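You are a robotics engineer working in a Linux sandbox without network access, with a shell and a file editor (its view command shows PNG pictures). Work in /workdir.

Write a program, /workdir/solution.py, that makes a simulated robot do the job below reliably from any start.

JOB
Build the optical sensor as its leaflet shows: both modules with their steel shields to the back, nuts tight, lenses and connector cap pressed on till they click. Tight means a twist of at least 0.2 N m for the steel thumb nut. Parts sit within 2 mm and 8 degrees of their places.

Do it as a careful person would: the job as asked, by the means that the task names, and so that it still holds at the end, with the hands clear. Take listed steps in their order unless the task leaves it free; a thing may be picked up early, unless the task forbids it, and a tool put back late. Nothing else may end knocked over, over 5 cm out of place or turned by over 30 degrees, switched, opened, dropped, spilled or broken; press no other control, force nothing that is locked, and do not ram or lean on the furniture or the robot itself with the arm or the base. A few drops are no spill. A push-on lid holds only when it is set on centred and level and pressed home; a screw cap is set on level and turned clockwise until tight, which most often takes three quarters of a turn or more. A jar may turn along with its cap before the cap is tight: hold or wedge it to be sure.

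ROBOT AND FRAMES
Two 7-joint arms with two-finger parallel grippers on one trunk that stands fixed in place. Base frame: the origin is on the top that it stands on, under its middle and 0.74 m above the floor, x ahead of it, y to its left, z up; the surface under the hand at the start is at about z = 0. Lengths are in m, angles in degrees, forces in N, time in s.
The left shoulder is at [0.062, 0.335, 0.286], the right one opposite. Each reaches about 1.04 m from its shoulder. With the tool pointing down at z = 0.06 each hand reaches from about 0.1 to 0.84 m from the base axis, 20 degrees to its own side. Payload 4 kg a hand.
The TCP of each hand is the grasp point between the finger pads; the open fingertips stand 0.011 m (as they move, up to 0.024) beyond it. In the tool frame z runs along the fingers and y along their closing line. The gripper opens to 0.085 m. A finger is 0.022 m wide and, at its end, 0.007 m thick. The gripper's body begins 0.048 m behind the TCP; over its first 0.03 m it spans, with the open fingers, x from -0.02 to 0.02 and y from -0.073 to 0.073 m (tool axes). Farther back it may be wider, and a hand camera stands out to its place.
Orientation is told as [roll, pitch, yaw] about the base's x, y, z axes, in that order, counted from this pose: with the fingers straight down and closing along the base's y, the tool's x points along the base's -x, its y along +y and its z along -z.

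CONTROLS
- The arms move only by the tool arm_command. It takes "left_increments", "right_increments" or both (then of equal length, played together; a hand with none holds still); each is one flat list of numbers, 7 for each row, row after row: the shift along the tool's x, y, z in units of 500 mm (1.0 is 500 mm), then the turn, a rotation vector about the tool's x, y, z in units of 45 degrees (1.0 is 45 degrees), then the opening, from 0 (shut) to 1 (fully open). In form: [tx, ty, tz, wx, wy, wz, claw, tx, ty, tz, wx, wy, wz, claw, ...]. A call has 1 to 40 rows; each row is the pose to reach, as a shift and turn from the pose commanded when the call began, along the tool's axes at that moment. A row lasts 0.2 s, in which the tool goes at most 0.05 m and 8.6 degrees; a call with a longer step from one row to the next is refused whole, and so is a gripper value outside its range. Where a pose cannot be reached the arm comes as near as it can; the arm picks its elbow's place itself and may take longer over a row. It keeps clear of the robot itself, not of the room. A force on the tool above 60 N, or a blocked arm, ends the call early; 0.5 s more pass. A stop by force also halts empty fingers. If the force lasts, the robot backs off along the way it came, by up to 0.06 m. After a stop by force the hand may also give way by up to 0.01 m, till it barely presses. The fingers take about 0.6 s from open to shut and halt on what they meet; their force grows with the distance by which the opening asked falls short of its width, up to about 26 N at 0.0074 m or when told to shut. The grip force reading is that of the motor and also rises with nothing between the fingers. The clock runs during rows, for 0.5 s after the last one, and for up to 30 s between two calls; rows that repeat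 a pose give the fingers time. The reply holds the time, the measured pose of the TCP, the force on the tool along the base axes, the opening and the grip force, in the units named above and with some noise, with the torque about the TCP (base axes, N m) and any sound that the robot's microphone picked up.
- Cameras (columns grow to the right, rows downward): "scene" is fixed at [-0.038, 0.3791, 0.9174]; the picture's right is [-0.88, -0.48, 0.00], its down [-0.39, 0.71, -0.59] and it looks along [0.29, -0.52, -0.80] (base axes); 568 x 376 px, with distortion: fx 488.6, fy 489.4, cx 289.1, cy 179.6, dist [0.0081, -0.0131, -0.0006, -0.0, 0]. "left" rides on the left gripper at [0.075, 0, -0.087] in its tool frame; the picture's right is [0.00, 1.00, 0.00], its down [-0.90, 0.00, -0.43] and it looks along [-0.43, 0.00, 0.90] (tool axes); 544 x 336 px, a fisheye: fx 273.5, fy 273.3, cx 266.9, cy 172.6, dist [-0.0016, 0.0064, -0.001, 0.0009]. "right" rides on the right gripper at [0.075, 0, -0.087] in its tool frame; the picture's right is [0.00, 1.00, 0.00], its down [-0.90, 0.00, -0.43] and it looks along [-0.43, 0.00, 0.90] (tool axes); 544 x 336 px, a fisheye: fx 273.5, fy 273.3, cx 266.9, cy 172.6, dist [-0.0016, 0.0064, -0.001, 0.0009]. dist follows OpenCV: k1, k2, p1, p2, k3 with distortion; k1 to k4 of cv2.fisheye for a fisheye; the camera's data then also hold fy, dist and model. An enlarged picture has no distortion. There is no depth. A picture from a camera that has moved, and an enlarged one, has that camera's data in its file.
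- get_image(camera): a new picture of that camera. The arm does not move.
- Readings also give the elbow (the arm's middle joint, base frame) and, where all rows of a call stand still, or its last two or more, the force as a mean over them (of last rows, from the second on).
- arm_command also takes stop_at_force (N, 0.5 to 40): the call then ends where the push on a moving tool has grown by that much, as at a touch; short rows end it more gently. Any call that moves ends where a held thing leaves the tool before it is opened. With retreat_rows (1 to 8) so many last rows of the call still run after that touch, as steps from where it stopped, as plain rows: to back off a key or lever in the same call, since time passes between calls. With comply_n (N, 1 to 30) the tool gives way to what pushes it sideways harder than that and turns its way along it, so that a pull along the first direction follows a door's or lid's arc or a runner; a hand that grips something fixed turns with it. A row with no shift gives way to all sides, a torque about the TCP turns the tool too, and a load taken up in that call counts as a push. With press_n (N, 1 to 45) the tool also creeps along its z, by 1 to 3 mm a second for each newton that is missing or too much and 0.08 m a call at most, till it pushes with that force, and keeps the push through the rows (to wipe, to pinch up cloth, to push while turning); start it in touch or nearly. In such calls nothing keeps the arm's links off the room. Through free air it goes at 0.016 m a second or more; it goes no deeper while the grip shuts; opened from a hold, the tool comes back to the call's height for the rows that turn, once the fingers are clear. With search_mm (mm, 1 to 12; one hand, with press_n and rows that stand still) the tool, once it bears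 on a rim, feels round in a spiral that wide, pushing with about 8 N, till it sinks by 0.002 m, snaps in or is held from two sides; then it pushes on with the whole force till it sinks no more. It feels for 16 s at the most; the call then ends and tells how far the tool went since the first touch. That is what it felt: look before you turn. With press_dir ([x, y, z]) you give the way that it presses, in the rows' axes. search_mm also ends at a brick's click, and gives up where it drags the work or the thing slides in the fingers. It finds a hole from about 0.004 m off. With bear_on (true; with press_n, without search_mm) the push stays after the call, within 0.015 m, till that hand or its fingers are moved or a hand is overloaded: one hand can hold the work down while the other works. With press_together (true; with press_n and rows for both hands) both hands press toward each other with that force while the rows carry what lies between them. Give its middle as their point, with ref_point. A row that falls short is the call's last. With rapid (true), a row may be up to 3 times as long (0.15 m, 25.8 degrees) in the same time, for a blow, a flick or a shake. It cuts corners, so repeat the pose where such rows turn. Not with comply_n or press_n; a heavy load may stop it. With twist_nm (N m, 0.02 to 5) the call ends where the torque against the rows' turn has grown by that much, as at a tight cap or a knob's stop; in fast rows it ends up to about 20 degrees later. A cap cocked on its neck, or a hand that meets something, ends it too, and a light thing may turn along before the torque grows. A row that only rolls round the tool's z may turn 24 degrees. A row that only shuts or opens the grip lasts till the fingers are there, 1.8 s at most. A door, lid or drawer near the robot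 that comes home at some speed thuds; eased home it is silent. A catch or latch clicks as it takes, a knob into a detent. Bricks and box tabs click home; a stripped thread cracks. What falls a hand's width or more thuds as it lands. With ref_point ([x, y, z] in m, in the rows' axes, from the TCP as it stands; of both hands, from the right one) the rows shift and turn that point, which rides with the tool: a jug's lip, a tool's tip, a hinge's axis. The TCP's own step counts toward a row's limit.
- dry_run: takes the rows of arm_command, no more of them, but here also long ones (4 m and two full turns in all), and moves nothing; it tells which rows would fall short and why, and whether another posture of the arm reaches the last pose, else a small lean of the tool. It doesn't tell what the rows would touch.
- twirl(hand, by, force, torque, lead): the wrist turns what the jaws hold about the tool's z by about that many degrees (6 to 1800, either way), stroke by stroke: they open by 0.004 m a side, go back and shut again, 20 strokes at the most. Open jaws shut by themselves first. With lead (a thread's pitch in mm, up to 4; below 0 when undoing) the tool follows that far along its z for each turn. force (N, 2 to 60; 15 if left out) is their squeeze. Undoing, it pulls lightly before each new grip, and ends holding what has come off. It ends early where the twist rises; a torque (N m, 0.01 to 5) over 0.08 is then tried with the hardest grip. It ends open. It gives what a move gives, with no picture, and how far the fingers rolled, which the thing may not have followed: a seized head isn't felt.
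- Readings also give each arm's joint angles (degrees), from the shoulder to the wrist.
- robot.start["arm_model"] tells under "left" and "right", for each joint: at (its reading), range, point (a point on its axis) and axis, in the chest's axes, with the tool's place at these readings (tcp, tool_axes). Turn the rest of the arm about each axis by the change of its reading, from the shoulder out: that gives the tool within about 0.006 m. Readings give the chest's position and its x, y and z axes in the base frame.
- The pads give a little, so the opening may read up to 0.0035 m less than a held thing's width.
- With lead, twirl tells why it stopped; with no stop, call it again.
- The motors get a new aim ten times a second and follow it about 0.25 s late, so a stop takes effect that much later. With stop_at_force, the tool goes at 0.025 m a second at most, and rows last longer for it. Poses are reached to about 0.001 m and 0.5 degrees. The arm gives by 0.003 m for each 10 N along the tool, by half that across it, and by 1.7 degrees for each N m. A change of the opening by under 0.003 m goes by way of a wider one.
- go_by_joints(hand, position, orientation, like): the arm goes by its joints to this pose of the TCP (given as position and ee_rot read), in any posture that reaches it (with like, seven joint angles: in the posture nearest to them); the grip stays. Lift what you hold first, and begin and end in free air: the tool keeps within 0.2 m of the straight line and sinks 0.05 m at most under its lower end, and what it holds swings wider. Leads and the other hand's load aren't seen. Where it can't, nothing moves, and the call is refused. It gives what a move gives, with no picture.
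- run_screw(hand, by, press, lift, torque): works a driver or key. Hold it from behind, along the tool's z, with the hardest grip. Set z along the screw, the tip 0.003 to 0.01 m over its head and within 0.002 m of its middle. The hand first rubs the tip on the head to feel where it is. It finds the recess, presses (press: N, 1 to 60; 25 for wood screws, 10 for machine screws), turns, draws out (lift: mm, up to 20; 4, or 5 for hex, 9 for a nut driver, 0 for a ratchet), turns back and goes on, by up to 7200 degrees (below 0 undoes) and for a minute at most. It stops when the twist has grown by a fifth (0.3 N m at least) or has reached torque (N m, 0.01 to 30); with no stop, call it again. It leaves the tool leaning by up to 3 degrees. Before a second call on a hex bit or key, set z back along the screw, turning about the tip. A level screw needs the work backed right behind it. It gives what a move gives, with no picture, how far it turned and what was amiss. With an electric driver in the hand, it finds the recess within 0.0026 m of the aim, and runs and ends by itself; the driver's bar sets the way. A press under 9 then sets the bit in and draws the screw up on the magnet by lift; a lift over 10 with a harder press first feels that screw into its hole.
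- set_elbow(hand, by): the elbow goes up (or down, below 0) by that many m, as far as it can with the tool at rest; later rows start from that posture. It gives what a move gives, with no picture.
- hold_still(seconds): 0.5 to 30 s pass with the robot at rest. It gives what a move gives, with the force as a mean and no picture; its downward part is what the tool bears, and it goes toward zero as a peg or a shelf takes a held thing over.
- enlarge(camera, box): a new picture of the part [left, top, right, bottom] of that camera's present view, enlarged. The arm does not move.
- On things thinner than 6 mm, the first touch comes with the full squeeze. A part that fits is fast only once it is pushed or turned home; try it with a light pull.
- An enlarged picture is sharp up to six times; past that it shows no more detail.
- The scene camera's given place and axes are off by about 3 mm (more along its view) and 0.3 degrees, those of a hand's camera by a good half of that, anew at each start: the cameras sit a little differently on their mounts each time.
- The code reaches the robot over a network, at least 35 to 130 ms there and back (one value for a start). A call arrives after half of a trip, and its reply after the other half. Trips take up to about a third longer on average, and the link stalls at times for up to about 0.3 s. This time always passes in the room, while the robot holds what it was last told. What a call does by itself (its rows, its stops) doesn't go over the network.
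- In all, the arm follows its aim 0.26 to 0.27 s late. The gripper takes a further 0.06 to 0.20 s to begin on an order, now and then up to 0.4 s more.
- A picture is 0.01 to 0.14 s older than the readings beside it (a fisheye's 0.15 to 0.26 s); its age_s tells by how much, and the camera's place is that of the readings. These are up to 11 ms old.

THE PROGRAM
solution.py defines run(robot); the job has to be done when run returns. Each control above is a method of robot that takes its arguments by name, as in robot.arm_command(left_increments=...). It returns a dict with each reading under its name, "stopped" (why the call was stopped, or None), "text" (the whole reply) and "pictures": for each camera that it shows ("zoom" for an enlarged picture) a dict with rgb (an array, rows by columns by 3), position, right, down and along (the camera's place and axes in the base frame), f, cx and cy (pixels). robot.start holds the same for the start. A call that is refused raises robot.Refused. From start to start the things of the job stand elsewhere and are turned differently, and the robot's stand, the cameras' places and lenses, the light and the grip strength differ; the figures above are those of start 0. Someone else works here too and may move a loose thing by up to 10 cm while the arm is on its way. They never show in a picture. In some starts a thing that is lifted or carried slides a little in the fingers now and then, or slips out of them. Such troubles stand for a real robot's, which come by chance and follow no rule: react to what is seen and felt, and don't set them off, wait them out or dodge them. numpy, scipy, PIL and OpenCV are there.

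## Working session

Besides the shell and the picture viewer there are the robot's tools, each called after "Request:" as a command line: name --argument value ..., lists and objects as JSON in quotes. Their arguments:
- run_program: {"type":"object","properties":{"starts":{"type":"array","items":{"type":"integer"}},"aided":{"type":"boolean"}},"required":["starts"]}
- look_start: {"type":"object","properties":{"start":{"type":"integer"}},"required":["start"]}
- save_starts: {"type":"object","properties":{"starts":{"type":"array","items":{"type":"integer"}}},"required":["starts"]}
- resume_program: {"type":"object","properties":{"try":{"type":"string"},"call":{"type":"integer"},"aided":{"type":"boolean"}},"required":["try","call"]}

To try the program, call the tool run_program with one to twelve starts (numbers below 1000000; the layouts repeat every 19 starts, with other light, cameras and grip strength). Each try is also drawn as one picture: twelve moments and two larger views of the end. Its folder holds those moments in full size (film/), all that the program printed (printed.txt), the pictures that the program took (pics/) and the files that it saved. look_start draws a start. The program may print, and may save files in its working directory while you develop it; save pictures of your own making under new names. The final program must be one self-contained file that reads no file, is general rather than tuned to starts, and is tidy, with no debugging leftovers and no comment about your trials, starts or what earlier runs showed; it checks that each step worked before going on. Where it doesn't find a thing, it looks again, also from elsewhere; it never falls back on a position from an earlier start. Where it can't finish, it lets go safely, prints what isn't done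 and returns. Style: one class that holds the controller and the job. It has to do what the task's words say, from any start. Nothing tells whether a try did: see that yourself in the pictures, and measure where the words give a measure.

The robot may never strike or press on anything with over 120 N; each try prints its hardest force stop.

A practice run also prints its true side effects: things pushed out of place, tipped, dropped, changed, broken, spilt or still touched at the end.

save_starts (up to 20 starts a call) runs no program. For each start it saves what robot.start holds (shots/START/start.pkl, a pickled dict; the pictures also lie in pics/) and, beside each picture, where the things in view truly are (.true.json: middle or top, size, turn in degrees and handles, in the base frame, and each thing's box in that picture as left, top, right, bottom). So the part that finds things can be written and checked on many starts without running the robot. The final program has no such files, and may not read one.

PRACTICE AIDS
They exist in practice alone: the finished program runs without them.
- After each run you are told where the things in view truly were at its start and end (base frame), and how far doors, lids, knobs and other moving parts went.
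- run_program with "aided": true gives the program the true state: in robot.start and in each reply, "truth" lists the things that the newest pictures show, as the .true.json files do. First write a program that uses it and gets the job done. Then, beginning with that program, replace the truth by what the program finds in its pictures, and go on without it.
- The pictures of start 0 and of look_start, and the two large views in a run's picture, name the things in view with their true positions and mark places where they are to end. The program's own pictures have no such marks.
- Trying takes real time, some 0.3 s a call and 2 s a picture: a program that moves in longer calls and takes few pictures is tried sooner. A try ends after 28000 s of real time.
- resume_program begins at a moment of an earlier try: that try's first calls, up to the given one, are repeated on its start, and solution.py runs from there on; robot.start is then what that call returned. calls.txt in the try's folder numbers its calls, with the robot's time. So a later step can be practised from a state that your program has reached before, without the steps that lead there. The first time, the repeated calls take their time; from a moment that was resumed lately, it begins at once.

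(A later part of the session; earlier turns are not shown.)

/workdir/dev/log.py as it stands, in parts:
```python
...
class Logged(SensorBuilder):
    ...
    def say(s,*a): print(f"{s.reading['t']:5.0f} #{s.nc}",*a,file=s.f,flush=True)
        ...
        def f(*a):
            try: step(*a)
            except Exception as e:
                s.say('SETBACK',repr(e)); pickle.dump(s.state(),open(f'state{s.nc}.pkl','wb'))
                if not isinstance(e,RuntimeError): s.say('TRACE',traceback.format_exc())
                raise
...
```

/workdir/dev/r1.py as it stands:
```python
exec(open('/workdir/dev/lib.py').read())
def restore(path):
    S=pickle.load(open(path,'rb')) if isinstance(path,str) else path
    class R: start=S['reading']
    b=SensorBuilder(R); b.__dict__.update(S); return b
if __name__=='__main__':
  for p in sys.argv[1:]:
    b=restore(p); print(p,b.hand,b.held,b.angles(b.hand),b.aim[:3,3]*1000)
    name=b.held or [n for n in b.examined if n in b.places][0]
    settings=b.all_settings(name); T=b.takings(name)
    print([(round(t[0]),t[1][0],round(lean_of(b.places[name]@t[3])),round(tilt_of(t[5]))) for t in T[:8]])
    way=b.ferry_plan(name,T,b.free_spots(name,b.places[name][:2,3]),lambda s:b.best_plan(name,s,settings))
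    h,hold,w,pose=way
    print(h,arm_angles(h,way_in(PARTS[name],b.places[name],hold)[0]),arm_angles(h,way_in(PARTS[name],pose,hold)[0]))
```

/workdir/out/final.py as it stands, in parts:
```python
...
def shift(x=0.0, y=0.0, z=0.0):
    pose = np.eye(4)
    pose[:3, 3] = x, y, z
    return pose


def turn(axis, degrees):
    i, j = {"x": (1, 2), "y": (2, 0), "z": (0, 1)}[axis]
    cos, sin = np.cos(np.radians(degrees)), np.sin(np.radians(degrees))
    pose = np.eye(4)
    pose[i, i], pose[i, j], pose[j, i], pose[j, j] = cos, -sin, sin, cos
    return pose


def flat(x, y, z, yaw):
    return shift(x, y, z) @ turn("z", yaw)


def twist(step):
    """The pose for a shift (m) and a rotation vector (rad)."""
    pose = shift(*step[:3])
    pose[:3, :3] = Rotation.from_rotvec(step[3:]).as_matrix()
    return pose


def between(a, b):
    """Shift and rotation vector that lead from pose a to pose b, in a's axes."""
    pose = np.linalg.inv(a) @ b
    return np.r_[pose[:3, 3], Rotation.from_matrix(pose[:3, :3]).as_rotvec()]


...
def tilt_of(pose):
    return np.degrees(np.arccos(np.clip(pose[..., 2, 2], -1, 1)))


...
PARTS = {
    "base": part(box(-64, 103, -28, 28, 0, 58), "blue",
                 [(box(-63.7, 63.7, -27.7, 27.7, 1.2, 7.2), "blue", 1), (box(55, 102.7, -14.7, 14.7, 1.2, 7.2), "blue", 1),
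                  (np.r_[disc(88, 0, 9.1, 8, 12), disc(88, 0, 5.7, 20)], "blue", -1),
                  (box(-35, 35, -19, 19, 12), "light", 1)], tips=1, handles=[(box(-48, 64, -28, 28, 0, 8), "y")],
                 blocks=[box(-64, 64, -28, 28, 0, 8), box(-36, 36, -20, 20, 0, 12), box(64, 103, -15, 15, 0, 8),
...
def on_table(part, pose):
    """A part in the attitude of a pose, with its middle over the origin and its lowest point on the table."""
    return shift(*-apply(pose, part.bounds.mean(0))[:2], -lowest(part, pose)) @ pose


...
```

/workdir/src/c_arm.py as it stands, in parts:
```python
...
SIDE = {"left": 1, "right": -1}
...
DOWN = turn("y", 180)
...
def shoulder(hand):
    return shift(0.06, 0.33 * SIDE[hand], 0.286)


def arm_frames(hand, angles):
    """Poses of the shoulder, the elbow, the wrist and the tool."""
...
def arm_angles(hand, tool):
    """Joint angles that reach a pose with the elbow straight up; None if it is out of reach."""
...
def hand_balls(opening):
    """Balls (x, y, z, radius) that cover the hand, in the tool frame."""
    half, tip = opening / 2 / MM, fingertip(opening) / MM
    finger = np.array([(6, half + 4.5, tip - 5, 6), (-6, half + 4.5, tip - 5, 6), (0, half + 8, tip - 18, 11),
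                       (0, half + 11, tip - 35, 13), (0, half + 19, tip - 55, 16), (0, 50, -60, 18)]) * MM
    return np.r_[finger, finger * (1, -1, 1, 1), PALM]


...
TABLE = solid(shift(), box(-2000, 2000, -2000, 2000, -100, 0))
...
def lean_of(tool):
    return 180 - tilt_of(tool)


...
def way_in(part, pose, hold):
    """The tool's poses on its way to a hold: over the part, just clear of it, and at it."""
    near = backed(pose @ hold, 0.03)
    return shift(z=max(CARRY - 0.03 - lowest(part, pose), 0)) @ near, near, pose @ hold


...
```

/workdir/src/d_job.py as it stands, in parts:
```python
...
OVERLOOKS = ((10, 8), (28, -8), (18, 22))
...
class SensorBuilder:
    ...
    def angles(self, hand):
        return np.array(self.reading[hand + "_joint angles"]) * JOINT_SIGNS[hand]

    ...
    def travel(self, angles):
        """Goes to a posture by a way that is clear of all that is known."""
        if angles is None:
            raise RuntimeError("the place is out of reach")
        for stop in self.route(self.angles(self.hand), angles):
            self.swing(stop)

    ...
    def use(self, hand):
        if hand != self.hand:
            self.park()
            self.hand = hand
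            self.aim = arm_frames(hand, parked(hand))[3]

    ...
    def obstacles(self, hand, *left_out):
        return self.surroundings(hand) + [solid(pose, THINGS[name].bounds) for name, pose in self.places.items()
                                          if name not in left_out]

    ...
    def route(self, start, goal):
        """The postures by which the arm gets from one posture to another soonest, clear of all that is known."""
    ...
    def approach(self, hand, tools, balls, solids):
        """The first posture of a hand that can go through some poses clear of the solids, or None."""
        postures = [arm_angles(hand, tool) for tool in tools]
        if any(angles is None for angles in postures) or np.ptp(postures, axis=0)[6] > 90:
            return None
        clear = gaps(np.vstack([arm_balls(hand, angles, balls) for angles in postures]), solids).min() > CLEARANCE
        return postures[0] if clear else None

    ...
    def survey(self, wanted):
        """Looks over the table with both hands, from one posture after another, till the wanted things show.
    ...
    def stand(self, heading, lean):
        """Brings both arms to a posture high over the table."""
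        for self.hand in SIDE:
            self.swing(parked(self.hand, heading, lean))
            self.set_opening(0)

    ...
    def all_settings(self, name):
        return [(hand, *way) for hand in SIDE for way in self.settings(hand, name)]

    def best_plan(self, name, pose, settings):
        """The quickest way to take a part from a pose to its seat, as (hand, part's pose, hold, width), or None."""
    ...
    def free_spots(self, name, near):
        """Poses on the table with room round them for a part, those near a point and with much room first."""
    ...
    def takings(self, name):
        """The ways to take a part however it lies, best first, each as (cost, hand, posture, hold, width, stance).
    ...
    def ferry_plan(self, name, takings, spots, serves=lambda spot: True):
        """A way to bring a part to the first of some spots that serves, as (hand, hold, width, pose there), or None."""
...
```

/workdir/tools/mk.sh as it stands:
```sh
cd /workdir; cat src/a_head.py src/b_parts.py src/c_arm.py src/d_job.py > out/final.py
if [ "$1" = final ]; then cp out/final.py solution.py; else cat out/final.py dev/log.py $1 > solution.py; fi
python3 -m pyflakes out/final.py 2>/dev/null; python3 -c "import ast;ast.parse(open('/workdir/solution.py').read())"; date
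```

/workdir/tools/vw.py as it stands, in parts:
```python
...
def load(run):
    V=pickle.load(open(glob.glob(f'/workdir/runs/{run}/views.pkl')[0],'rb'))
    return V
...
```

```bash
cd /workdir && cat dev/lib.py | head -30; cat > dev/r2.py <<'E'
exec(open('/workdir/dev/r1.py').read().split("if __name__")[0])
for p in sys.argv[1:]:
    b=restore(p); print(p,b.hand,b.held,b.angles(b.hand),b.aim[:3,3]*1000)
    name=b.held or [n for n in b.examined if n in b.places][0]
    if b.held:
        P=b.aim@b.grip
        print('lean',lean_of(b.aim),'tilt',tilt_of(P))
    pose=b.places[name]
    settings=b.all_settings(name)
    h=b.held; b.held=None
    T=b.takings(name)
    print([(round(t[0]),t[1][0],round(lean_of(b.places[name]@t[3])),round(tilt_of(t[5]))) for t in T[:8]])
    way=b.ferry_plan(name,T,b.free_spots(name,b.places[name][:2,3]),lambda s:b.best_plan(name,s,settings))
    h,hold,w,pose=way
    for P in (b.places[name],pose):
        a=arm_angles(h,way_in(PARTS[name],P,hold)[0]); print(h,a,[f[:3,3].round(3).tolist() for f in arm_frames(h,a)[1:]])
E
time python3 dev/r2.py runs/023_start12/state914.pkl runs/023_start12/state963.pkl runs/023_start9/state785.pkl runs/023_start9/state832.pkl
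```

```text
import pickle,sys,time,json,glob,os
sys.path.insert(0,'/workdir/tools'); from mont import mont; from lay import things
for f in ('a_head','b_parts','c_arm','d_job'): exec(open(f'/workdir/src/{f}.py').read())
np.set_printoptions(precision=2,suppress=True,linewidth=200)
TN={'base':'sensor base','gasket':'orange gasket','board':'circuit board','red module':'red emitter module','yellow module':'yellow receiver module','baffle':'light baffle','hood':'sensor hood','first nut':'steel thumb nut','second nut':'steel thumb nut','red lens':'red lens barrel','yellow lens':'yellow lens barrel','cap':'connector cap','leaflet':'sensor leaflet'}
def tposes(T,name):
    out=[]
    for t in T:
        if t['name']==TN[name]:
            P=flat(*t['centre'][:2],t['foot_top_z'][0],t['yaw'])
            out.append(P@shift(-0.0195) if name=='base' else P@shift(0,-0.1) if name=='leaflet' else P)
    return out
def mkview(p,balls=np.zeros((0,4)),least=0.7):
    u,_,vt=np.linalg.svd(np.c_[p['right'],p['down'],p['along']]); T=shift(*p['position']); T[:3,:3]=u@vt
    return dict(pose=T,f=p['f'],centre=np.array([p['cx'],p['cy']]),maps=colour_maps(p['rgb']),rgb=p['rgb'],balls=balls,least=least,slack=0.0015)
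def draw(v,marks,pose,im=None,k=1.0,col=(0,255,255)):
    if im is None: im=cv2.resize(v['rgb'],None,fx=k,fy=k,interpolation=cv2.INTER_CUBIC)
    for c,_,_,*cov in marks:
        X=outline(v,apply(pose,c),120)[0]
        for u,s in zip(np.round((project(v,X)[0]+.5)*k-.5).astype(int),in_sight(v,X)&~covered(apply(np.linalg.inv(pose),v['pose'][:3,3]),apply(np.linalg.inv(pose),X),cov)):
            if 0<=u[0]<im.shape[1] and 0<=u[1]<im.shape[0]: im[u[1],u[0]]=col if s else (255,0,255)
    return im
runs/023_start12/state914.pkl right yellow lens [40.6 56.6  1.3 73.5  1.2 94.7  3.1] [333.2  -74.36  95.5 ]
lean 44.889411007878294 tilt 179.8434519307118
[(145, 'r', 45, 80), (145, 'r', 45, 90), (146, 'r', 45, 80), (147, 'r', 45, 90), (147, 'r', 45, 80), (147, 'r', 45, 80), (148, 'r', 30, 105), (148, 'r', 30, 105)]
right [ 77.95  40.81   0.   116.63 -49.95  57.41 155.63] [[0.117, -0.061, 0.605], [0.143, 0.057, 0.314], [0.319, -0.074, 0.096]]
right [ 56.1   55.33   0.    77.77 -13.24  90.31 -13.68] [[0.253, -0.043, 0.525], [0.381, 0.148, 0.311], [0.324, -0.064, 0.092]]
runs/023_start12/state963.pkl right yellow lens [ 64.3  50.1   1.1  90.3 -25.1  80.2 -21.1] [319.05 -72.29  95.6 ]
lean 45.27914092159145 tilt 179.67793544304203
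[(144, 'r', 45, 80), (145, 'r', 45, 80), (145, 'r', 45, 80), (145, 'r', 45, 80), (146, 'r', 45, 90), (147, 'r', 45, 90), (147, 'r', 45, 85), (148, 'r', 30, 105)]
right [ 54.07  54.77   0.    78.29 -11.58  90.89 -11.55] [[0.262, -0.052, 0.529], [0.396, 0.134, 0.314], [0.323, -0.073, 0.096]]
right [ 69.68  57.14   0.    85.   -28.29  87.56 159.2 ] [[0.183, 0.001, 0.514], [0.25, 0.182, 0.266], [0.315, -0.063, 0.089]]
runs/023_start9/state785.pkl left second nut [-101.3   33.8   -2.6   80.     1.7   66.4   87.9] [ -56.73 -176.73  200.  ]
lean 0.0 tilt 135.0
[(154, 'l', 44, 80), (154, 'l', 47, 90), (155, 'l', 44, 90), (157, 'l', 28, 105), (157, 'l', 45, 80), (157, 'l', 45, 90), (157, 'l', 32, 105), (158, 'l', 29, 105)]
left [-46.51  44.95   0.   104.36 -69.94  49.88 140.73] [[0.265, 0.114, 0.584], [0.375, -0.002, 0.314], [0.236, -0.178, 0.101]]
left [-105.31   50.9     0.     89.06   48.76   65.09   43.17] [[-0.026, 0.015, 0.551], [-0.08, -0.18, 0.311], [0.139, -0.18, 0.092]]
runs/023_start9/state832.pkl left None [ -91.8   33.6   -0.4   80.1    0.1   66.4 -136.1] [  39.85 -189.61  200.  ]
[(145, 'l', 43, 85), (147, 'l', 43, 85), (147, 'l', 43, 90), (149, 'l', 28, 105), (150, 'l', 43, 90), (151, 'l', 32, 105), (151, 'l', 43, 90), (152, 'l', 28, 105)]
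left [-61.74  46.45   0.    87.11 -35.63  61.01 126.91] [[0.204, 0.061, 0.576], [0.312, -0.139, 0.359], [0.153, -0.176, 0.097]]
left [-107.02   51.31    0.     88.     47.58   66.34   42.89] [[-0.036, 0.016, 0.549], [-0.096, -0.18, 0.311], [0.123, -0.18, 0.092]]
real	1m27.744s
user	1m49.628s
sys	0m2.066s
```

```bash
cd /workdir && cat > dev/x3.py <<'E'

class Probe(Logged):
    def dry(s,goal):
        P=arm_frames(s.hand,goal)[3]; step=between(s.aim,P); sc=np.r_[step[:3]/0.5,np.degrees(step[3:])/45]
        rows=[np.r_[sc*(k+1)/4,0] for k in range(4)]
        try: return s.robot.dry_run(**{s.hand+'_increments':np.ravel(rows).tolist()})['text']
        except Exception as e: return repr(e)
    def swing(s,angles):
        a=s.angles(s.hand)
        try: super().swing(angles); s.rec.append((s.hand,a,angles,s.angles(s.hand),True))
        except s.robot.Refused as e:
            s.rec.append((s.hand,a,angles,a,False)); s.say('NO',s.hand,a,angles,e,'|',s.dry(angles)); raise
    def build(s):
        s.rec=[]; rng=np.random.default_rng(1)
        s.stand(*OVERLOOKS[0]); s.survey(["leaflet","base"])
        cases=[('right',[40.6,56.6,0,73.5,1.2,94.7,3.1],[69.68,57.14,0,85,-28.29,87.56,159.2]),('right',[64.3,50.1,0,90.3,-25.1,80.2,-21.1],[69.68,57.14,0,85,-28.29,87.56,159.2]),
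               ('left',[-101.3,33.8,0,80,1.7,66.4,87.9],[-105.31,50.9,0,89.06,48.76,65.09,43.17])]
        for h,a,b in cases:
            try: s.use(h); s.travel(np.array(a,float)); s.say('case'); s.swing(np.array(b,float)); s.say('case ok')
            except Exception as e: s.say('case failed',repr(e))
        for h in ('left','right'):
            try: s.use(h)
            except Exception as e: s.say('use failed',repr(e)); break
            n=0
            while n<130:
                d=rng.uniform(0,360); P=shift(rng.uniform(0.1,0.5),rng.uniform(-0.32,0.32),rng.uniform(0.09,0.12))@turn('z',d)@turn('y',rng.uniform(25,60))@turn('z',rng.uniform(0,360))@DOWN
                a=s.approach(h,[P],hand_balls(0.02),s.obstacles(h)+[TABLE])
                if a is None: continue
                n+=1
                try: s.travel(a)
                except Exception as e: s.say('failed',repr(e))
        pickle.dump(s.rec,open('rec.pkl','wb'))
BUILDER=Probe
E
sh tools/mk.sh dev/x3.py
```

```text
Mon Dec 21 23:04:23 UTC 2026
```

Request:
run_program --starts '[12]'

```text
start 12: the program ran to its end; ended at 2252 s after 470 calls; force stops 0; side effects: none; picture: runs/024_start12/film.png
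truly, at the start (base frame, m): sensor base middle [0.367, -0.169, 0.028], turned -148.0 degrees; orange gasket middle [0.368, 0.155, 0.013], turned -100.0 degrees; circuit board middle [0.199, -0.176, 0.006], turned 154.0 degrees; light baffle middle [0.18, 0.236, 0.009], turned -60.0 degrees; sensor hood middle [0.389, -0.474, 0.015], turned 116.0 degrees; red emitter module middle [0.319, -0.07, 0.005], turned -168.0 degrees; yellow receiver module middle [0.359, -0.021, 0.005], turned -139.0 degrees; red lens barrel middle [0.225, -0.272, 0.009], turned 152.0 degrees; steel thumb nut middle [0.421, -0.339, 0.008], turned 136.0 degrees; yellow lens barrel middle [0.502, -0.28, 0.009], turned -128.0 degrees; steel thumb nut middle [0.264, -0.328, 0.008], turned 177.0 degrees; connector cap middle [0.304, -0.272, 0.009], turned 92.0 degrees; sensor leaflet middle [0.579, 0.004, 0.133], turned -92.0 degrees; gasket rest middle [0.368, 0.155, 0.005], turned -100.0 degrees
truly, at the end (base frame, m): sensor base middle [0.367, -0.169, 0.028], turned -148.0 degrees; orange gasket middle [0.368, 0.155, 0.013], turned -100.0 degrees; circuit board middle [0.199, -0.176, 0.006], turned 154.0 degrees; light baffle middle [0.18, 0.236, 0.009], turned -60.0 degrees; sensor hood middle [0.389, -0.474, 0.015], turned 116.0 degrees; red emitter module middle [0.319, -0.07, 0.005], turned -168.0 degrees; yellow receiver module middle [0.359, -0.021, 0.005], turned -139.0 degrees; red lens barrel middle [0.225, -0.272, 0.009], turned 152.0 degrees; steel thumb nut middle [0.421, -0.339, 0.008], turned 136.0 degrees; yellow lens barrel middle [0.502, -0.28, 0.009], turned -128.0 degrees; steel thumb nut middle [0.264, -0.328, 0.008], turned 177.0 degrees; connector cap middle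 [0.304, -0.272, 0.009], turned 92.0 degrees; gasket rest middle [0.368, 0.155, 0.005], turned -100.0 degrees
```

```bash
cd /workdir && grep -v "   \. " runs/024_start12/log.txt | grep -v REFUSED | cut -c1-700 | head -40; grep -c " NO " runs/024_start12/log.txt
```

```text
   19 #4 survey ['leaflet', 'base']
   22 #26 surveyed v0..18
   38 #27 case
   47 #28 case ok
   57 #29 case
   66 #30 case ok
   82 #34 case
   82 #35 NO left [-99.3  34.1  -3.3  79.6   3.8  66.7  86.3] [-105.3   50.9    0.    89.1   48.8   65.1   43.2] it found no way there; nothing moved | every row is in reach
   82 #35 case failed Refused('it found no way there; nothing moved')
  688 #143 NO left [ -52.4   33.4   -0.1   80.5   -0.1   65.9 -105.3] [-99.2  41.    0.  125.   36.1  59.5 -44.8] it found no way there; nothing moved | left hand would fall short: row 4 (row 4: the arm would meet the robot's body; short by 0.009 m and 4.0 degrees; no clear posture reaches the last pose from here; it does with the tool turned by [-12.0, 2.0, -9.0] degrees about the base axes)
  688 #143 failed Refused('it found no way there; nothing moved')
 1134 #238 NO left [-62.9  13.5  -1.1  84.8   0.1  81.6 -11.9] [-106.3   57.9    0.    82.5   30.7   91.7  -12. ] it found no way there; nothing moved | every row is in reach
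 1134 #238 failed Refused('it found no way there; nothing moved')
 1422 #292 NO right [ 35.2  54.5   0.3  74.2  -4.9  95.7 -19.6] [102.2  34.    0.  131.3 -31.1  51.1  38.2] it found no way there; nothing moved | every row is in reach
 1422 #292 failed Refused('it found no way there; nothing moved')
 2252 #466 cpu 114.760382074
4
```

```bash
cd /workdir && cat > dev/r3.py <<'E'
exec(open('/workdir/dev/lib.py').read())
R=pickle.load(open('runs/024_start12/rec.pkl','rb'))
rows=[]
for h,a,g,e,ok in R:
    s,el,w,t=arm_frames(h,g)
    up=np.linspace(s[:3,3],el[:3,3],30); fo=np.linspace(el[:3,3],w[:3,3],30); ha=np.linspace(w[:3,3],t[:3,3],30)
    o=shoulder('left' if h=='right' else 'right')[:3,3]
    r=lambda p:np.linalg.norm(p[:,:2],axis=1).min()
    rows.append((-g[0]*SIDE[h],h,ok,g,el[:3,3],w[:3,3],t[:3,3],r(up),r(fo),r(ha),np.abs(e-g).max()))
for r in sorted(rows,key=lambda r:-r[0])[:32]: print(r[1][0],'OK ' if r[2] else 'NO ',np.round(r[3]),'el',r[4],'w',r[5],'t',r[6],'r %.3f %.3f %.3f dev %.0f'%r[7:])
print(np.percentile([r[-1] for r in rows if r[2]],[50,90,99,100]))
E
python3 dev/r3.py
```

```text
l NO  [-106.   58.    0.   82.   31.   92.  -12.] el [-0.04 -0.01  0.51] w [-0.1  -0.2   0.27] t [ 0.11 -0.05  0.1 ] r 0.035 0.042 0.106 dev 44
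l NO  [-105.   51.    0.   89.   49.   65.   43.] el [-0.03  0.02  0.55] w [-0.08 -0.18  0.31] t [ 0.14 -0.18  0.09] r 0.030 0.029 0.180 dev 45
r NO  [102.  34.   0. 131. -31.  51.  38.] el [ 0.01 -0.1   0.63] w [-0.01 -0.02  0.33] t [ 0.15 -0.14  0.09] r 0.100 0.023 0.023 dev 67
l OK  [-101.   34.    0.   80.    2.   66.   88.] el [0.01 0.1  0.64] w [-0.04 -0.18  0.51] t [-0.03 -0.18  0.2 ] r 0.101 0.006 0.185 dev 3
l OK  [-101.   50.    0.   89.   52.   69.   28.] el [-0.    0.01  0.56] w [-0.04 -0.19  0.32] t [ 0.19 -0.17  0.12] r 0.014 0.006 0.184 dev 1
r OK  [101.  35.   0. 110. -65.  47. -58.] el [ 0.01 -0.09  0.63] w [-0.02  0.08  0.38] t [0.17 0.17 0.15] r 0.096 0.004 0.087 dev 1
r OK  [101.  38.   0. 111. -69.  45. -52.] el [ 0.01 -0.07  0.62] w [-0.02  0.08  0.35] t [0.17 0.17 0.12] r 0.075 0.004 0.087 dev 0
r OK  [100.  32.   0. 131. -59.  43. -76.] el [ 0.02 -0.11  0.64] w [ 0.01 -0.02  0.34] t [ 0.19 -0.03  0.1 ] r 0.113 0.022 0.022 dev 2
l NO  [-99.  41.   0. 125.  36.  59. -45.] el [0.02 0.06 0.6 ] w [ 0.   -0.02  0.3 ] t [0.19 0.13 0.09] r 0.060 0.006 0.016 dev 60
r OK  [ 97.  14.   0.  85.   0.  82. -35.] el [ 0.05 -0.23  0.69] w [0.01 0.08 0.65] t [0.01 0.08 0.34] r 0.237 0.018 0.077 dev 3
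r OK  [ 97.  57.   0.  82. -45.  87.  10.] el [0.02 0.02 0.51] w [-0.01  0.22  0.28] t [0.22 0.1  0.12] r 0.018 0.026 0.193 dev 0
r OK  [ 96.  28.   0. 121. -54.  28. 147.] el [ 0.04 -0.13  0.66] w [0.02 0.03 0.39] t [0.14 0.11 0.11] r 0.141 0.028 0.039 dev 1
l OK  [-95.  41.   0.  88.  35.  63.  36.] el [0.03 0.05 0.6 ] w [ 0.01 -0.19  0.4 ] t [ 0.17 -0.17  0.14] r 0.064 0.028 0.187 dev 1
l OK  [-95.  44.   0.  90.  37.  60.  33.] el [0.03 0.04 0.59] w [ 0.01 -0.19  0.37] t [ 0.17 -0.17  0.11] r 0.051 0.029 0.187 dev 1
r OK  [  95.   45.    0.   97.  -47.   59. -159.] el [ 0.03 -0.03  0.58] w [0.02 0.16 0.34] t [0.21 0.14 0.1 ] r 0.048 0.030 0.161 dev 4
r OK  [ 93.  35.   0. 130. -36.  60.   1.] el [ 0.05 -0.09  0.63] w [ 0.04 -0.01  0.32] t [ 0.21 -0.17  0.12] r 0.098 0.044 0.044 dev 1
l OK  [-92.  35.   0.  99.  15.  75. 152.] el [0.05 0.09 0.63] w [ 0.04 -0.14  0.41] t [0.13 0.   0.15] r 0.100 0.046 0.106 dev 5
l OK  [-92.  38.   0. 100.  16.  71. 150.] el [0.05 0.07 0.62] w [ 0.04 -0.14  0.38] t [0.13 0.   0.12] r 0.085 0.046 0.106 dev 5
r OK  [ 92.  20.   0. 103.   0.  57.  70.] el [ 0.05 -0.18  0.68] w [0.04 0.08 0.51] t [0.04 0.08 0.2 ] r 0.192 0.047 0.091 dev 1
r OK  [  92.   37.    0.  113.  -51.   50. -107.] el [ 0.05 -0.08  0.62] w [0.05 0.08 0.35] t [0.23 0.06 0.1 ] r 0.093 0.049 0.095 dev 3
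l OK  [-91.  36.   0. 125.  23.  61.  39.] el [0.05 0.08 0.63] w [ 0.05 -0.02  0.33] t [0.16 0.16 0.11] r 0.099 0.052 0.055 dev 2
l OK  [ -91.   53.    0.   88.   64.   57. -104.] el [ 0.05 -0.01  0.54] w [ 0.05 -0.2   0.3 ] t [ 0.28 -0.23  0.09] r 0.052 0.052 0.209 dev 1
l OK  [ -91.   37.    0.  104.   34.   53. -136.] el [0.06 0.08 0.62] w [ 0.06 -0.12  0.38] t [ 0.2  -0.08  0.1 ] r 0.096 0.057 0.133 dev 1
l OK  [ -90.   34.    0.  135.   60.   46. -165.] el [0.06 0.1  0.64] w [0.06 0.03 0.33] t [0.26 0.1  0.1 ] r 0.116 0.071 0.071 dev 1
r OK  [ 89.   7.   0. 121.   0.  52.  13.] el [ 0.06 -0.28  0.7 ] w [ 0.06 -0.03  0.51] t [ 0.06 -0.03  0.2 ] r 0.284 0.070 0.070 dev 5
r OK  [  89.   35.    0.  106.  -58.   68. -136.] el [ 0.06 -0.09  0.63] w [0.07 0.11 0.39] t [0.31 0.06 0.2 ] r 0.110 0.066 0.128 dev 3
r OK  [  89.   47.    0.  108.  -64.   61. -122.] el [ 0.07 -0.02  0.57] w [0.07 0.11 0.29] t [0.31 0.06 0.1 ] r 0.069 0.066 0.128 dev 0
r OK  [  88.   47.    0.  114.  -10.   75. -155.] el [ 0.07 -0.02  0.58] w [0.07 0.08 0.28] t [ 0.12 -0.17  0.1 ] r 0.074 0.070 0.086 dev 5
r OK  [  88.   34.    0.  111.  -10.   90. -158.] el [ 0.07 -0.1   0.64] w [0.07 0.08 0.38] t [ 0.12 -0.17  0.2 ] r 0.118 0.072 0.089 dev 5
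l OK  [-88.  23.   0. 140.  71.  30.  25.] el [0.07 0.16 0.67] w [0.07 0.07 0.37] t [0.22 0.05 0.1 ] r 0.177 0.102 0.102 dev 1
l OK  [-88.  51.   0. 101.  32.  79. 140.] el [0.07 0.   0.55] w [ 0.08 -0.14  0.27] t [0.23 0.06 0.1 ] r 0.073 0.073 0.148 dev 1
r OK  [ 88.  36.   0. 108. -45.  31.  24.] el [ 0.07 -0.08  0.63] w [0.08 0.1  0.37] t [0.19 0.17 0.09] r 0.109 0.074 0.129 dev 1
[1.13 3.14 4.76 5.2 ]
```

View /workdir/runs/024_start12/film.png

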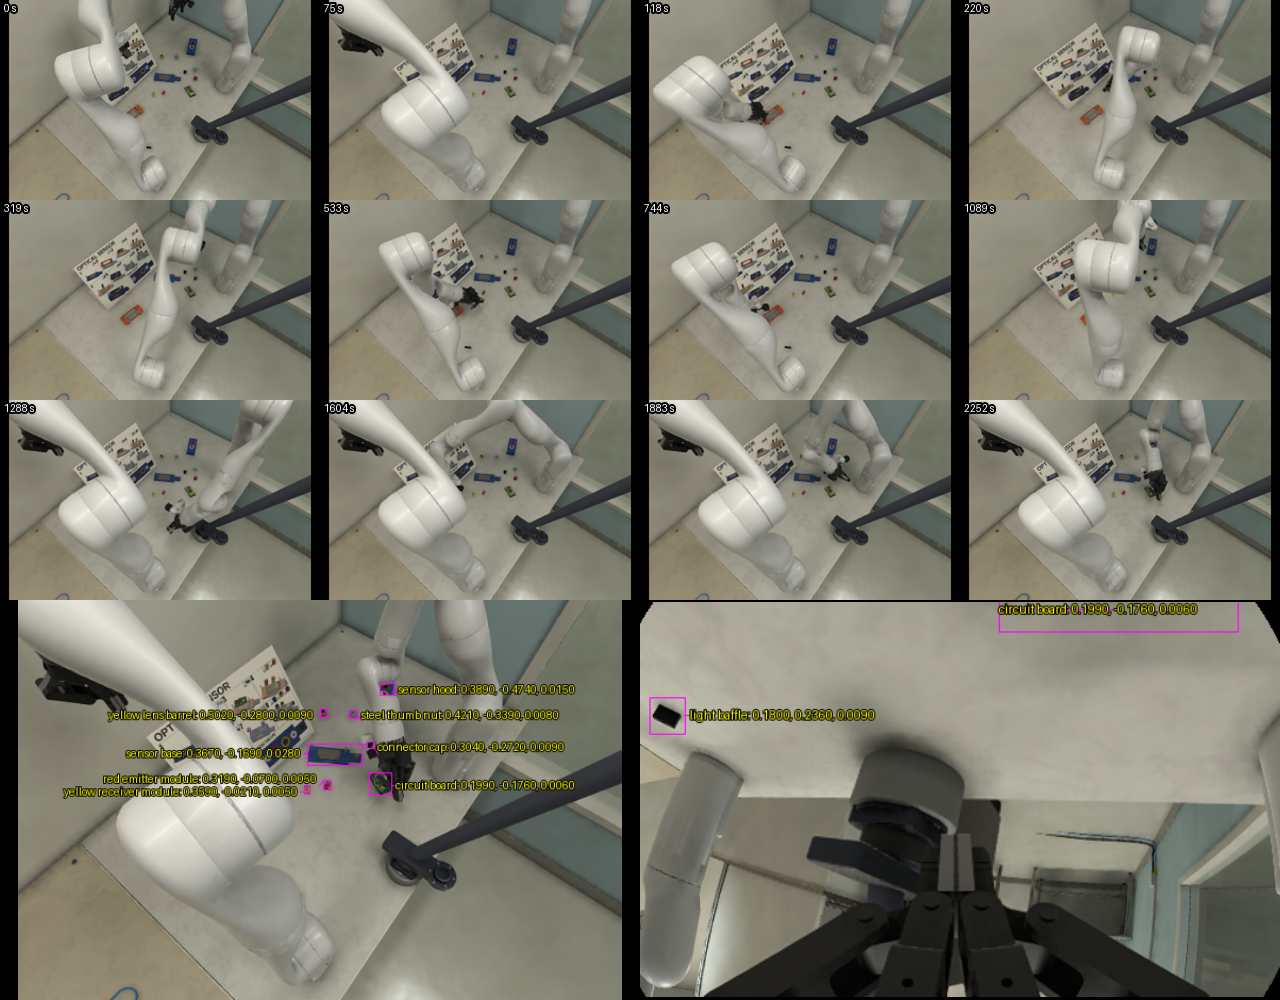

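```bash
cd /workdir && cat > dev/r4.py <<'E'
exec(open('/workdir/dev/r1.py').read().split("if __name__")[0])
for p,xy in (('runs/023_start12/state914.pkl',(313.7,-73.7)),('runs/023_start12/state963.pkl',(315.6,-72.3)),('runs/023_start12/state994.pkl',(315.6,-72.3)),('runs/023_start12/state1026.pkl',(313.7,-73.7))):
    b=restore(p); name=b.held; part=PARTS[name]; hold=np.linalg.inv(b.grip); print(p,b.angles(b.hand))
    print(' hold z axis',hold[:3,2],'y',hold[:3,1],'pos',hold[:3,3]*1000)
    tool=hold; lean=lean_of(tool); axis=np.cross(tool[:3,2],(0,0,-1))
    st=on_table(part,twist(np.r_[0,0,0,axis/np.linalg.norm(axis)*np.radians(lean-55)]))
    for yaw in range(0,360,15):
        P=flat(0.32,-0.08,0,yaw)@st
        if np.linalg.norm(P[:2,3]*1000-xy)<2:
            a=arm_angles(b.hand,way_in(part,P,hold)[0]); print('  ',yaw,P[:3,3]*1000,tilt_of(P),a,[f[:3,3].round(3).tolist() for f in arm_frames(b.hand,a)[1:]]); 
            print('   route',b.route(b.angles(b.hand),a))
            A=np.linspace(b.angles(b.hand),a,20); print('   z',np.array([arm_frames(b.hand,x)[3][2,3] for x in A]).min(), 'cam',np.array([(arm_frames(b.hand,x)[3]@shift(0.08,0,-0.095))[2,3] for x in A]))
E
python3 dev/r4.py
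```

```text
runs/023_start12/state914.pkl [40.6 56.6  1.3 73.5  1.2 94.7  3.1]
 hold z axis [-0.5   0.5   0.71] y [0.71 0.71 0.  ] pos [ 6.01 -6.01 -7.45]
   180 [313.73 -73.73  11.77] 80.0 [ 81.22  50.21   0.   106.62 -44.58  70.32 160.3 ] [[0.109, -0.01, 0.555], [0.128, 0.112, 0.266], [0.308, -0.068, 0.089]]
   route [[ 81.22  46.35   0.   106.68 -43.7   73.04 157.51]
 [ 81.22  50.21   0.   106.62 -44.58  70.32 160.3 ]]
   z 0.08105398820344686 cam [0.11 0.1  0.1  0.11 0.11 0.11 0.12 0.13 0.14 0.15 0.16 0.17 0.17 0.18 0.19 0.2  0.2  0.21 0.21 0.21]
runs/023_start12/state963.pkl [ 64.3  50.1   1.1  90.3 -25.1  80.2 -21.1]
 hold z axis [0.61 0.35 0.71] y [ 0.5  -0.87  0.  ] pos [-7.5  -4.33 -7.58]
   270 [315.57 -72.32  11.82] 79.99999999999997 [ 75.62  53.58   0.    95.38 -35.7   79.08 158.45] [[0.144, -0.002, 0.536], [0.184, 0.155, 0.267], [0.311, -0.065, 0.089]]
   route [array([ 75.62,  53.58,   0.  ,  95.38, -35.7 ,  79.08, 158.45])]
   z 0.08903176942961685 cam [0.11 0.1  0.11 0.11 0.11 0.12 0.12 0.13 0.14 0.15 0.16 0.17 0.18 0.18 0.19 0.2  0.2  0.21 0.21 0.21]
runs/023_start12/state994.pkl [38.3 55.6  0.6 75.9  5.5 93.   6.4]
 hold z axis [-0.61 -0.35  0.71] y [-0.5   0.87  0.  ] pos [ 7.54  4.35 -8.07]
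   90 [315.57 -72.32  11.82] 80.0 [ 75.66  53.61   0.    95.3  -35.66  79.13 158.44] [[0.144, -0.002, 0.536], [0.184, 0.155, 0.267], [0.311, -0.064, 0.089]]
   route [[ 75.66  50.16   0.    95.36 -35.33  81.89 156.44]
 [ 75.66  53.61   0.    95.3  -35.66  79.13 158.44]]
   z 0.08076040108530941 cam [0.11 0.1  0.1  0.11 0.11 0.11 0.12 0.13 0.14 0.15 0.15 0.16 0.17 0.18 0.19 0.19 0.2  0.2  0.21 0.21]
runs/023_start12/state1026.pkl [34.2 52.3  1.5 76.8  8.6 94.8 11.8]
 hold z axis [-0.5   0.5   0.71] y [0.71 0.71 0.  ] pos [ 6.02 -6.02 -8.15]
   180 [313.73 -73.73  11.77] 80.0 [ 81.29  50.24   0.   106.54 -44.51  70.37 160.28] [[0.109, -0.01, 0.555], [0.128, 0.112, 0.266], [0.307, -0.067, 0.089]]
   route [array([ 81.29,  50.24,   0.  , 106.54, -44.51,  70.37, 160.28])]
   z 0.08777500244333847 cam [0.14 0.13 0.13 0.13 0.13 0.13 0.14 0.15 0.15 0.16 0.17 0.18 0.18 0.19 0.2  0.2  0.2  0.21 0.21 0.21]
```

```bash
cd /workdir && python3 - <<'E'
s=open('dev/x3.py').read()
a=s.index("        cases=["); b=s.index("        for h,a,b in cases")
s=s[:a]+"""        A=[40.6,56.6,0,73.5,1.2,94.7,3.1]; B=[64.3,50.1,0,90.3,-25.1,80.2,-21.1]; C=[34.2,52.3,0,76.8,8.6,94.8,11.8]
        G1=[81.22,46.35,0,106.68,-43.7,73.04,157.51]; G2=[75.62,53.58,0,95.38,-35.7,79.08,158.45]; G3=[81.29,50.24,0,106.54,-44.51,70.37,160.28]
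        cases=[('right',A,G1),('right',B,G2),('right',C,G3),('right',G3[:6]+[100],G3),('right',G2[:6]+[100],G2),('right',C,G3[:6]+[100]),('right',C[:6]+[150],G3)]
"""+s[b:]
s=s.replace("while n<130","while n<0")
open('dev/x4.py','w').write(s)
E
sh tools/mk.sh dev/x4.py
```

```text
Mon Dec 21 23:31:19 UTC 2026
```

Request:
run_program --starts '[12]'

```text
start 12: the program ran to its end; ended at 127 s after 44 calls; force stops 0; side effects: none; picture: runs/025_start12/film.png
truly, at the start (base frame, m): sensor base middle [0.367, -0.169, 0.028], turned -148.0 degrees; orange gasket middle [0.368, 0.155, 0.013], turned -100.0 degrees; circuit board middle [0.199, -0.176, 0.006], turned 154.0 degrees; light baffle middle [0.18, 0.236, 0.009], turned -60.0 degrees; sensor hood middle [0.389, -0.474, 0.015], turned 116.0 degrees; red emitter module middle [0.319, -0.07, 0.005], turned -168.0 degrees; yellow receiver module middle [0.359, -0.021, 0.005], turned -139.0 degrees; red lens barrel middle [0.225, -0.272, 0.009], turned 152.0 degrees; steel thumb nut middle [0.421, -0.339, 0.008], turned 136.0 degrees; yellow lens barrel middle [0.502, -0.28, 0.009], turned -128.0 degrees; steel thumb nut middle [0.264, -0.328, 0.008], turned 177.0 degrees; connector cap middle [0.304, -0.272, 0.009], turned 92.0 degrees; sensor leaflet middle [0.579, 0.004, 0.133], turned -92.0 degrees; gasket rest middle [0.368, 0.155, 0.005], turned -100.0 degrees
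truly, at the end (base frame, m): sensor base middle [0.367, -0.169, 0.028], turned -148.0 degrees; orange gasket middle [0.368, 0.155, 0.013], turned -100.0 degrees; circuit board middle [0.199, -0.176, 0.006], turned 154.0 degrees; light baffle middle [0.18, 0.236, 0.009], turned -60.0 degrees; sensor hood middle [0.389, -0.474, 0.015], turned 116.0 degrees; red emitter module middle [0.319, -0.07, 0.005], turned -168.0 degrees; yellow receiver module middle [0.359, -0.021, 0.005], turned -139.0 degrees; red lens barrel middle [0.225, -0.272, 0.009], turned 152.0 degrees; steel thumb nut middle [0.421, -0.339, 0.008], turned 136.0 degrees; yellow lens barrel middle [0.502, -0.28, 0.009], turned -128.0 degrees; steel thumb nut middle [0.264, -0.328, 0.008], turned 177.0 degrees; connector cap middle [0.304, -0.272, 0.009], turned 92.0 degrees
```

```bash
cd /workdir && cat runs/025_start12/log.txt | cut -c1-500 | tail -50
```

```text
    8 #1    . go_ l  [428.9 265.2 579.1] F [-0.2, 1.3, 0.0] w85.5 g0  
    9 #2    . arm l  [428.9 265.2 579. ] F [-0.8, -0.3, -1.0] w0.0 g30  
   17 #3    . go_ r  [ 429.2 -264.5  579.7] F [0.2, 0.2, -0.1] w85.4 g0  
   19 #4    . arm r  [ 429.3 -264.6  579.4] F [0.2, -0.5, 0.3] w0.2 g31  
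   19 #4 survey ['leaflet', 'base']
   20 #5    . go_ r  [ 429.3 -264.5  579.4] F [-0.2, 0.4, -0.3] w0.2 g31  
   20 #6    . arm r  [ 429.3 -264.6  579.4] F [-0.8, 0.4, -0.4] w0.2 g30  
   21 #26 surveyed v0..18
   37 #27    . go_ r  [339.1 -81.9  95.2] F [0.5, -0.3, -0.1] w0.2 g30  
   37 #27 case
   46 #28    . go_ r  [307.7 -67.7 118.9] F [-0.3, -0.5, 0.0] w0.2 g31  
   46 #28 case ok
   55 #29    . go_ r  [325.6 -76.4  97.4] F [0.4, 0.1, -0.4] w0.2 g30  
   55 #29 case
   65 #30    . go_ r  [311.1 -64.6  89. ] F [0.0, -0.3, 0.0] w0.2 g30  
   65 #30 case ok
   73 #31    . go_ r  [335.7 -87.3 125. ] F [-0.6, 0.2, 0.3] w0.2 g30  
   73 #31 case
   81 #32    . go_ r  [306.6 -67.   88.7] F [0.0, 0.0, 0.1] w0.2 g30  
   81 #32 case ok
   85 #33    . go_ r  [306.8 -67.   88.5] F [0.6, 0.7, -0.5] w0.2 g31  
   85 #33 case
   89 #34    . go_ r  [306.6 -67.3  88.3] F [-0.3, -0.3, 0.0] w0.2 g30  
   89 #34 case ok
   92 #35    . go_ r  [311.3 -64.3  88.8] F [0.6, 0.2, 0.2] w0.2 g31  
   92 #35 case
   96 #36    . go_ r  [311.1 -64.9  89. ] F [-0.9, 0.0, -0.3] w0.2 g30  
   96 #36 case ok
  104 #37    . go_ r  [335.9 -86.9 124.4] F [0.7, -1.0, -0.1] w0.2 g30  
  104 #37 case
  109 #38    . go_ r  [306.5 -67.4  88.6] F [-0.3, -0.6, -0.3] w0.2 g30  
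  109 #38 case ok
  113 #39    . go_ r  [335.7 -86.7 125. ] F [1.2, 1.2, -0.1] w0.2 g31  
  113 #39 case
  116 #40    . go_ r  [307.1 -66.7  88.6] F [0.3, 0.6, 0.5] w0.2 g30  
  116 #40 case ok
  125 #41    . go_ r  [ 429.4 -265.   579.1] F [0.5, -0.6, -0.2] w0.2 g30  
  126 #42    . arm r  [ 429.4 -264.8  578.9] F [0.6, -0.5, 0.3] w0.2 g30  
  126 #43    . go_ l  [428.9 265.1 579. ] F [0.3, -0.5, 0.3] w0.0 g31  
  127 #44    . arm l  [428.9 265.1 579. ] F [0.3, -0.1, 0.2] w0.0 g31  
  127 #44 cpu 12.391160555
```

```bash
cd /workdir && cat tools/ed.py && cat src/a_head.py
```

```text
def sub(p,old,new,count=1):
    p='/workdir/'+p; s=open(p).read(); assert s.count(old)==count,(s.count(old),old); open(p,'w').write(s.replace(old,new))
def between(p,a,b,new):
    p='/workdir/'+p; s=open(p).read(); assert s.count(a)==1,(a,s.count(a)); i=s.index(a); j=s.index(b,i+len(a)); open(p,'w').write(s[:i]+new+s[j:])
import itertools
from types import SimpleNamespace

import cv2
import numpy as np
from scipy.sparse.csgraph import dijkstra
from scipy.spatial.transform import Rotation

MM = 0.001


# ---------------------------------------------------------------- geometry

def shift(x=0.0, y=0.0, z=0.0):
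    pose = np.eye(4)
    pose[:3, 3] = x, y, z
    return pose


def turn(axis, degrees):
    i, j = {"x": (1, 2), "y": (2, 0), "z": (0, 1)}[axis]
    cos, sin = np.cos(np.radians(degrees)), np.sin(np.radians(degrees))
    pose = np.eye(4)
    pose[i, i], pose[i, j], pose[j, i], pose[j, j] = cos, -sin, sin, cos
    return pose


def flat(x, y, z, yaw):
    return shift(x, y, z) @ turn("z", yaw)


def twist(step):
    """The pose for a shift (m) and a rotation vector (rad)."""
    pose = shift(*step[:3])
    pose[:3, :3] = Rotation.from_rotvec(step[3:]).as_matrix()
    return pose


def between(a, b):
    """Shift and rotation vector that lead from pose a to pose b, in a's axes."""
    pose = np.linalg.inv(a) @ b
    return np.r_[pose[:3, 3], Rotation.from_matrix(pose[:3, :3]).as_rotvec()]


def apply(pose, points):
    return np.asarray(points) @ pose[:3, :3].T + pose[:3, 3]


def yaw_of(pose):
    return np.degrees(np.arctan2(pose[1, 0], pose[0, 0]))


def tilt_of(pose):
    return np.degrees(np.arccos(np.clip(pose[..., 2, 2], -1, 1)))


def box(x0, x1, y0, y1, *heights):
    """Corners of an upright box, given in mm."""
    return np.array(list(itertools.product((x0, x1), (y0, y1), heights))) * MM


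def disc(x, y, radius, *heights):
    """Points on the rims of an upright cylinder, given in mm."""
    angles = np.linspace(0, 2 * np.pi, 36, endpoint=False)
    return np.array([(x + radius * np.cos(a), y + radius * np.sin(a), z) for z in heights for a in angles]) * MM


# ---------------------------------------------------------------- pictures

HUES = {"red": (30, 0.5), "orange": (45, 0.5), "yellow": (76, 0.5), "green": (165, 1.2), "blue": (245, 0.5)}


def colour_maps(rgb):
    """For each colour, how much of it each pixel shows, with the table taken as grey."""
    image = cv2.GaussianBlur(rgb.astype(np.float32), (0, 0), 0.8)
    sample = image[::4, ::4].reshape(-1, 3)
    grey = sample[(np.ptp(sample, axis=1) < 0.3 * sample.max(1)) & (sample.max(1) > 60)]
    table = np.median(grey, 0) if len(grey) > 50 else np.full(3, 140, np.float32)
    red, green, blue = (image / table).transpose(2, 0, 1)
    light = (red + green + blue) / 3 + 0.07
    a, b = (red - green) / light, (red + green - 2 * blue) / light / 3 ** 0.5
    maps = {"light": np.log(light), "black": np.clip(1.0 - light - 0.5 * light * np.hypot(a, b), 0, 1)}
    for name, (hue, gain) in HUES.items():
        cos, sin = np.float32([np.cos(np.radians(hue)), np.sin(np.radians(hue))])
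        maps[name] = np.maximum(0, a * cos + b * sin - np.abs(b * cos - a * sin)) * gain
    return maps


def project(view, points):
    """Pixels and depths of points in a picture without distortion."""
    local = (points - view["pose"][:3, 3]) @ view["pose"][:3, :3]
    depth = np.maximum(local[..., 2], 1e-3)
    return local[..., :2] / depth[..., None] * view["f"] + view["centre"], depth


def on_plane(view, pixels, height):
    """Where the rays through pixels meet a level plane."""
    rays = np.c_[(pixels - view["centre"]) / view["f"], np.ones(len(pixels))] @ view["pose"][:3, :3].T
    origin = view["pose"][:3, 3]
    return origin + rays * ((height - origin[2]) / np.minimum(rays[:, 2:], -1e-3))


def in_sight(view, points):
    """Which points lie in the picture and not behind the robot."""
    pixels = project(view, points)[0]
    inside = np.all((pixels > 4) & (pixels < np.array(view["maps"]["light"].shape[::-1]) - 5), 1)
    rays, balls = points - view["pose"][:3, 3], view["balls"][:, :3] - view["pose"][:3, 3]
    along = np.clip(rays @ balls.T / np.sum(rays ** 2, 1, keepdims=True), 0, 1)
    misses = np.linalg.norm(along[..., None] * rays[:, None] - balls, axis=2) > view["balls"][:, 3]
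    return inside & misses.all(1)


def sample(image, pixels):
    """Values at pixels (rows by columns by 2); not a number outside the picture."""
    pixels = np.float32(pixels)
    return cv2.remap(image, pixels[..., 0], pixels[..., 1], cv2.INTER_LINEAR, borderValue=np.nan)


def outline(view, corners, count=56):
    """Points along the outline of a convex shape, and its outward normals in the picture."""
    pixels = project(view, corners)[0]
    start = cv2.convexHull(np.float32(pixels), returnPoints=False)[:, 0]
    end = np.roll(start, -1)
    sides = pixels[end] - pixels[start]
    lengths = np.hypot(*sides.T) + 1e-9
    ends = np.cumsum(lengths)
    along = (np.arange(count) + 0.5) / count * ends[-1]
    side = np.searchsorted(ends, along)
    back = ((ends[side] - along) / lengths[side])[:, None]
    points = corners[start[side]] * back + corners[end[side]] * (1 - back)
    return points, sides[side, ::-1] * (1, -1) / lengths[side, None]


def find_edges(view, corners, colour, sign, reach):
    """Looks across a shape's outline for the edge of a colour that lies inside (1), outside (-1) or either (0).

    Gives the outline's points, the ways in which they would have to move, how far (m), and the edges' contrast.
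    """
    points, normals = outline(view, corners)
    pixels, depth = project(view, points)
    scale = depth / view["f"]
    span = max(reach / scale.mean(), 2.0)
    pace = max(0.5, span / 16)
    steps = np.arange(-span - 2 * pace, span + 2.01 * pace, pace)
    profile = sample(view["maps"][colour], pixels[:, None] + normals[:, None] * steps[:, None])
    slope = np.nan_to_num(profile[:, :-4] - profile[:, 4:])
    slope, steps = (slope * sign if sign else np.abs(slope)), steps[2:-2]
    peaks = (slope[:, 1:-1] >= slope[:, :-2]) & (slope[:, 1:-1] >= slope[:, 2:])
    best = np.argmax(slope[:, 1:-1] * peaks * np.exp(-0.5 * (steps[1:-1] / span) ** 2), 1) + 1
    rows = np.arange(len(best))
    before, top, after = (slope[rows, best + k] for k in (-1, 0, 1))
    offset = steps[best] + pace * np.clip((before - after) / np.minimum(2 * (before - 2 * top + after), -1e-6), -1, 1)
    lean = np.sum(normals * (pixels - view["centre"]), 1) / view["f"]
    ways = np.c_[normals, -lean] @ view["pose"][:3, :3].T
    return points, ways, offset * scale, top * peaks[rows, best - 1], scale.mean()


LYING = np.array([0.05, 0.05, 1e-5, 1e-5, 1e-5, 1.0])
EDGE_CONTRAST = {"light": 0.03, "black": 0.08}
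EDGE_NOISE = 0.4 * MM


def covered(eye, points, boxes):
    """Which points lie behind one of some boxes (each a low and a high corner), as seen from an eye."""
    ends = (np.reshape(boxes, (-1, 2, 1, 3)) - eye) / (points - eye + 1e-12)
    near, far = ends.min(1).max(2), ends.max(1).min(2)
    return np.any((near < far) & (near < 1), 0)


def edge_equations(view, marks, pose, reach):
    """Weighted rows that tell how a part's marks would have to move to lie on the picture's edges,
    and the counts of their points that do lie there and that should."""
    rows, counts, inverse = [], np.zeros(3), np.linalg.inv(pose)
    for corners, colour, sign, *covers in marks:
        points, ways, offset, contrast, pixel = find_edges(view, apply(pose, corners), colour, sign, reach)
        bare = ~covered(apply(inverse, view["pose"][:3, 3]), apply(inverse, points), covers)
        sight = bare & in_sight(view, points)
        seen = sight & (contrast > EDGE_CONTRAST.get(colour, 0.05))
        weight = np.sqrt(seen / (1 + (offset / max(reach / 3, 0.7 * pixel)) ** 2) / 4) / max(EDGE_NOISE, pixel)
        rows.append(np.c_[ways, np.cross(points, ways), offset] * weight[:, None])
        counts += np.sum([seen & (np.abs(offset) < max(view["slack"], 1.7 * pixel)), sight, bare], 1)
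    return np.vstack(rows), np.array([counts[0], max(counts[1], view["least"] * counts[2], 1)])


def tally(views, marks, pose):
    return sum(edge_equations(view, marks, pose, 1.3 * view["slack"])[1] for view in views)


def about(rows, pose):
    """The rows' left sides for a shift and turn in a pose's own axes."""
    axes, origin = pose[:3, :3], pose[:3, 3]
    return np.c_[rows[:, :3] @ axes, (rows[:, 3:6] - np.cross(origin, rows[:, :3])) @ axes]


def fit(views, marks, guess, freedom=LYING, reaches=(5, 4, 2.5, 1.5, 1), axes=None):
    """Moves a part from a guessed pose till its marks lie on the pictures' edges; gives the pose and a score.

    freedom holds the likely errors of the guess, along and about the given axes (else the upright ones).
    """
    axes = shift(*guess[:3, 3]) if axes is None else axes
    pose, state = guess, np.zeros(6)
    for reach in reaches:
        rows = np.vstack([edge_equations(view, marks, pose, reach * MM)[0] for view in views])
        left = about(rows, axes @ shift(*state[:3]))
        state += np.linalg.solve(left.T @ left + np.diag(freedom ** -2), left.T @ rows[:, 6] - state / freedom ** 2)
        pose = axes @ twist(state) @ np.linalg.inv(axes) @ guess
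    return pose, np.divide(*tally(views, marks, pose))


def fit_mount(views, marks, pose):
    """Fits a part's pose and the error of a camera's mount to that camera's views; gives both and the least score."""
    freedom = np.r_[LYING, [2 * MM] * 3, [0.005] * 3]
    state = np.zeros(12)
    for reach in (6, 5, 4, 3, 2, 1.5, 1, 1):
        left, right, scores = [], [], []
        for view in views:
            camera, part = view["pose"] @ twist(state[6:]), pose @ twist(state[:6])
            rows, counts = edge_equations(dict(view, pose=camera), marks, part, reach * MM)
            left.append(np.c_[about(rows, part), -about(rows, camera)])
            right.append(rows[:, 6])
            scores.append(np.divide(*counts))
        left, right = np.vstack(left), np.concatenate(right)
        state += np.linalg.solve(left.T @ left + np.diag(freedom ** -2), left.T @ right - state / freedom ** 2)
    return twist(state[6:]), pose @ twist(state[:6]), min(scores)
```

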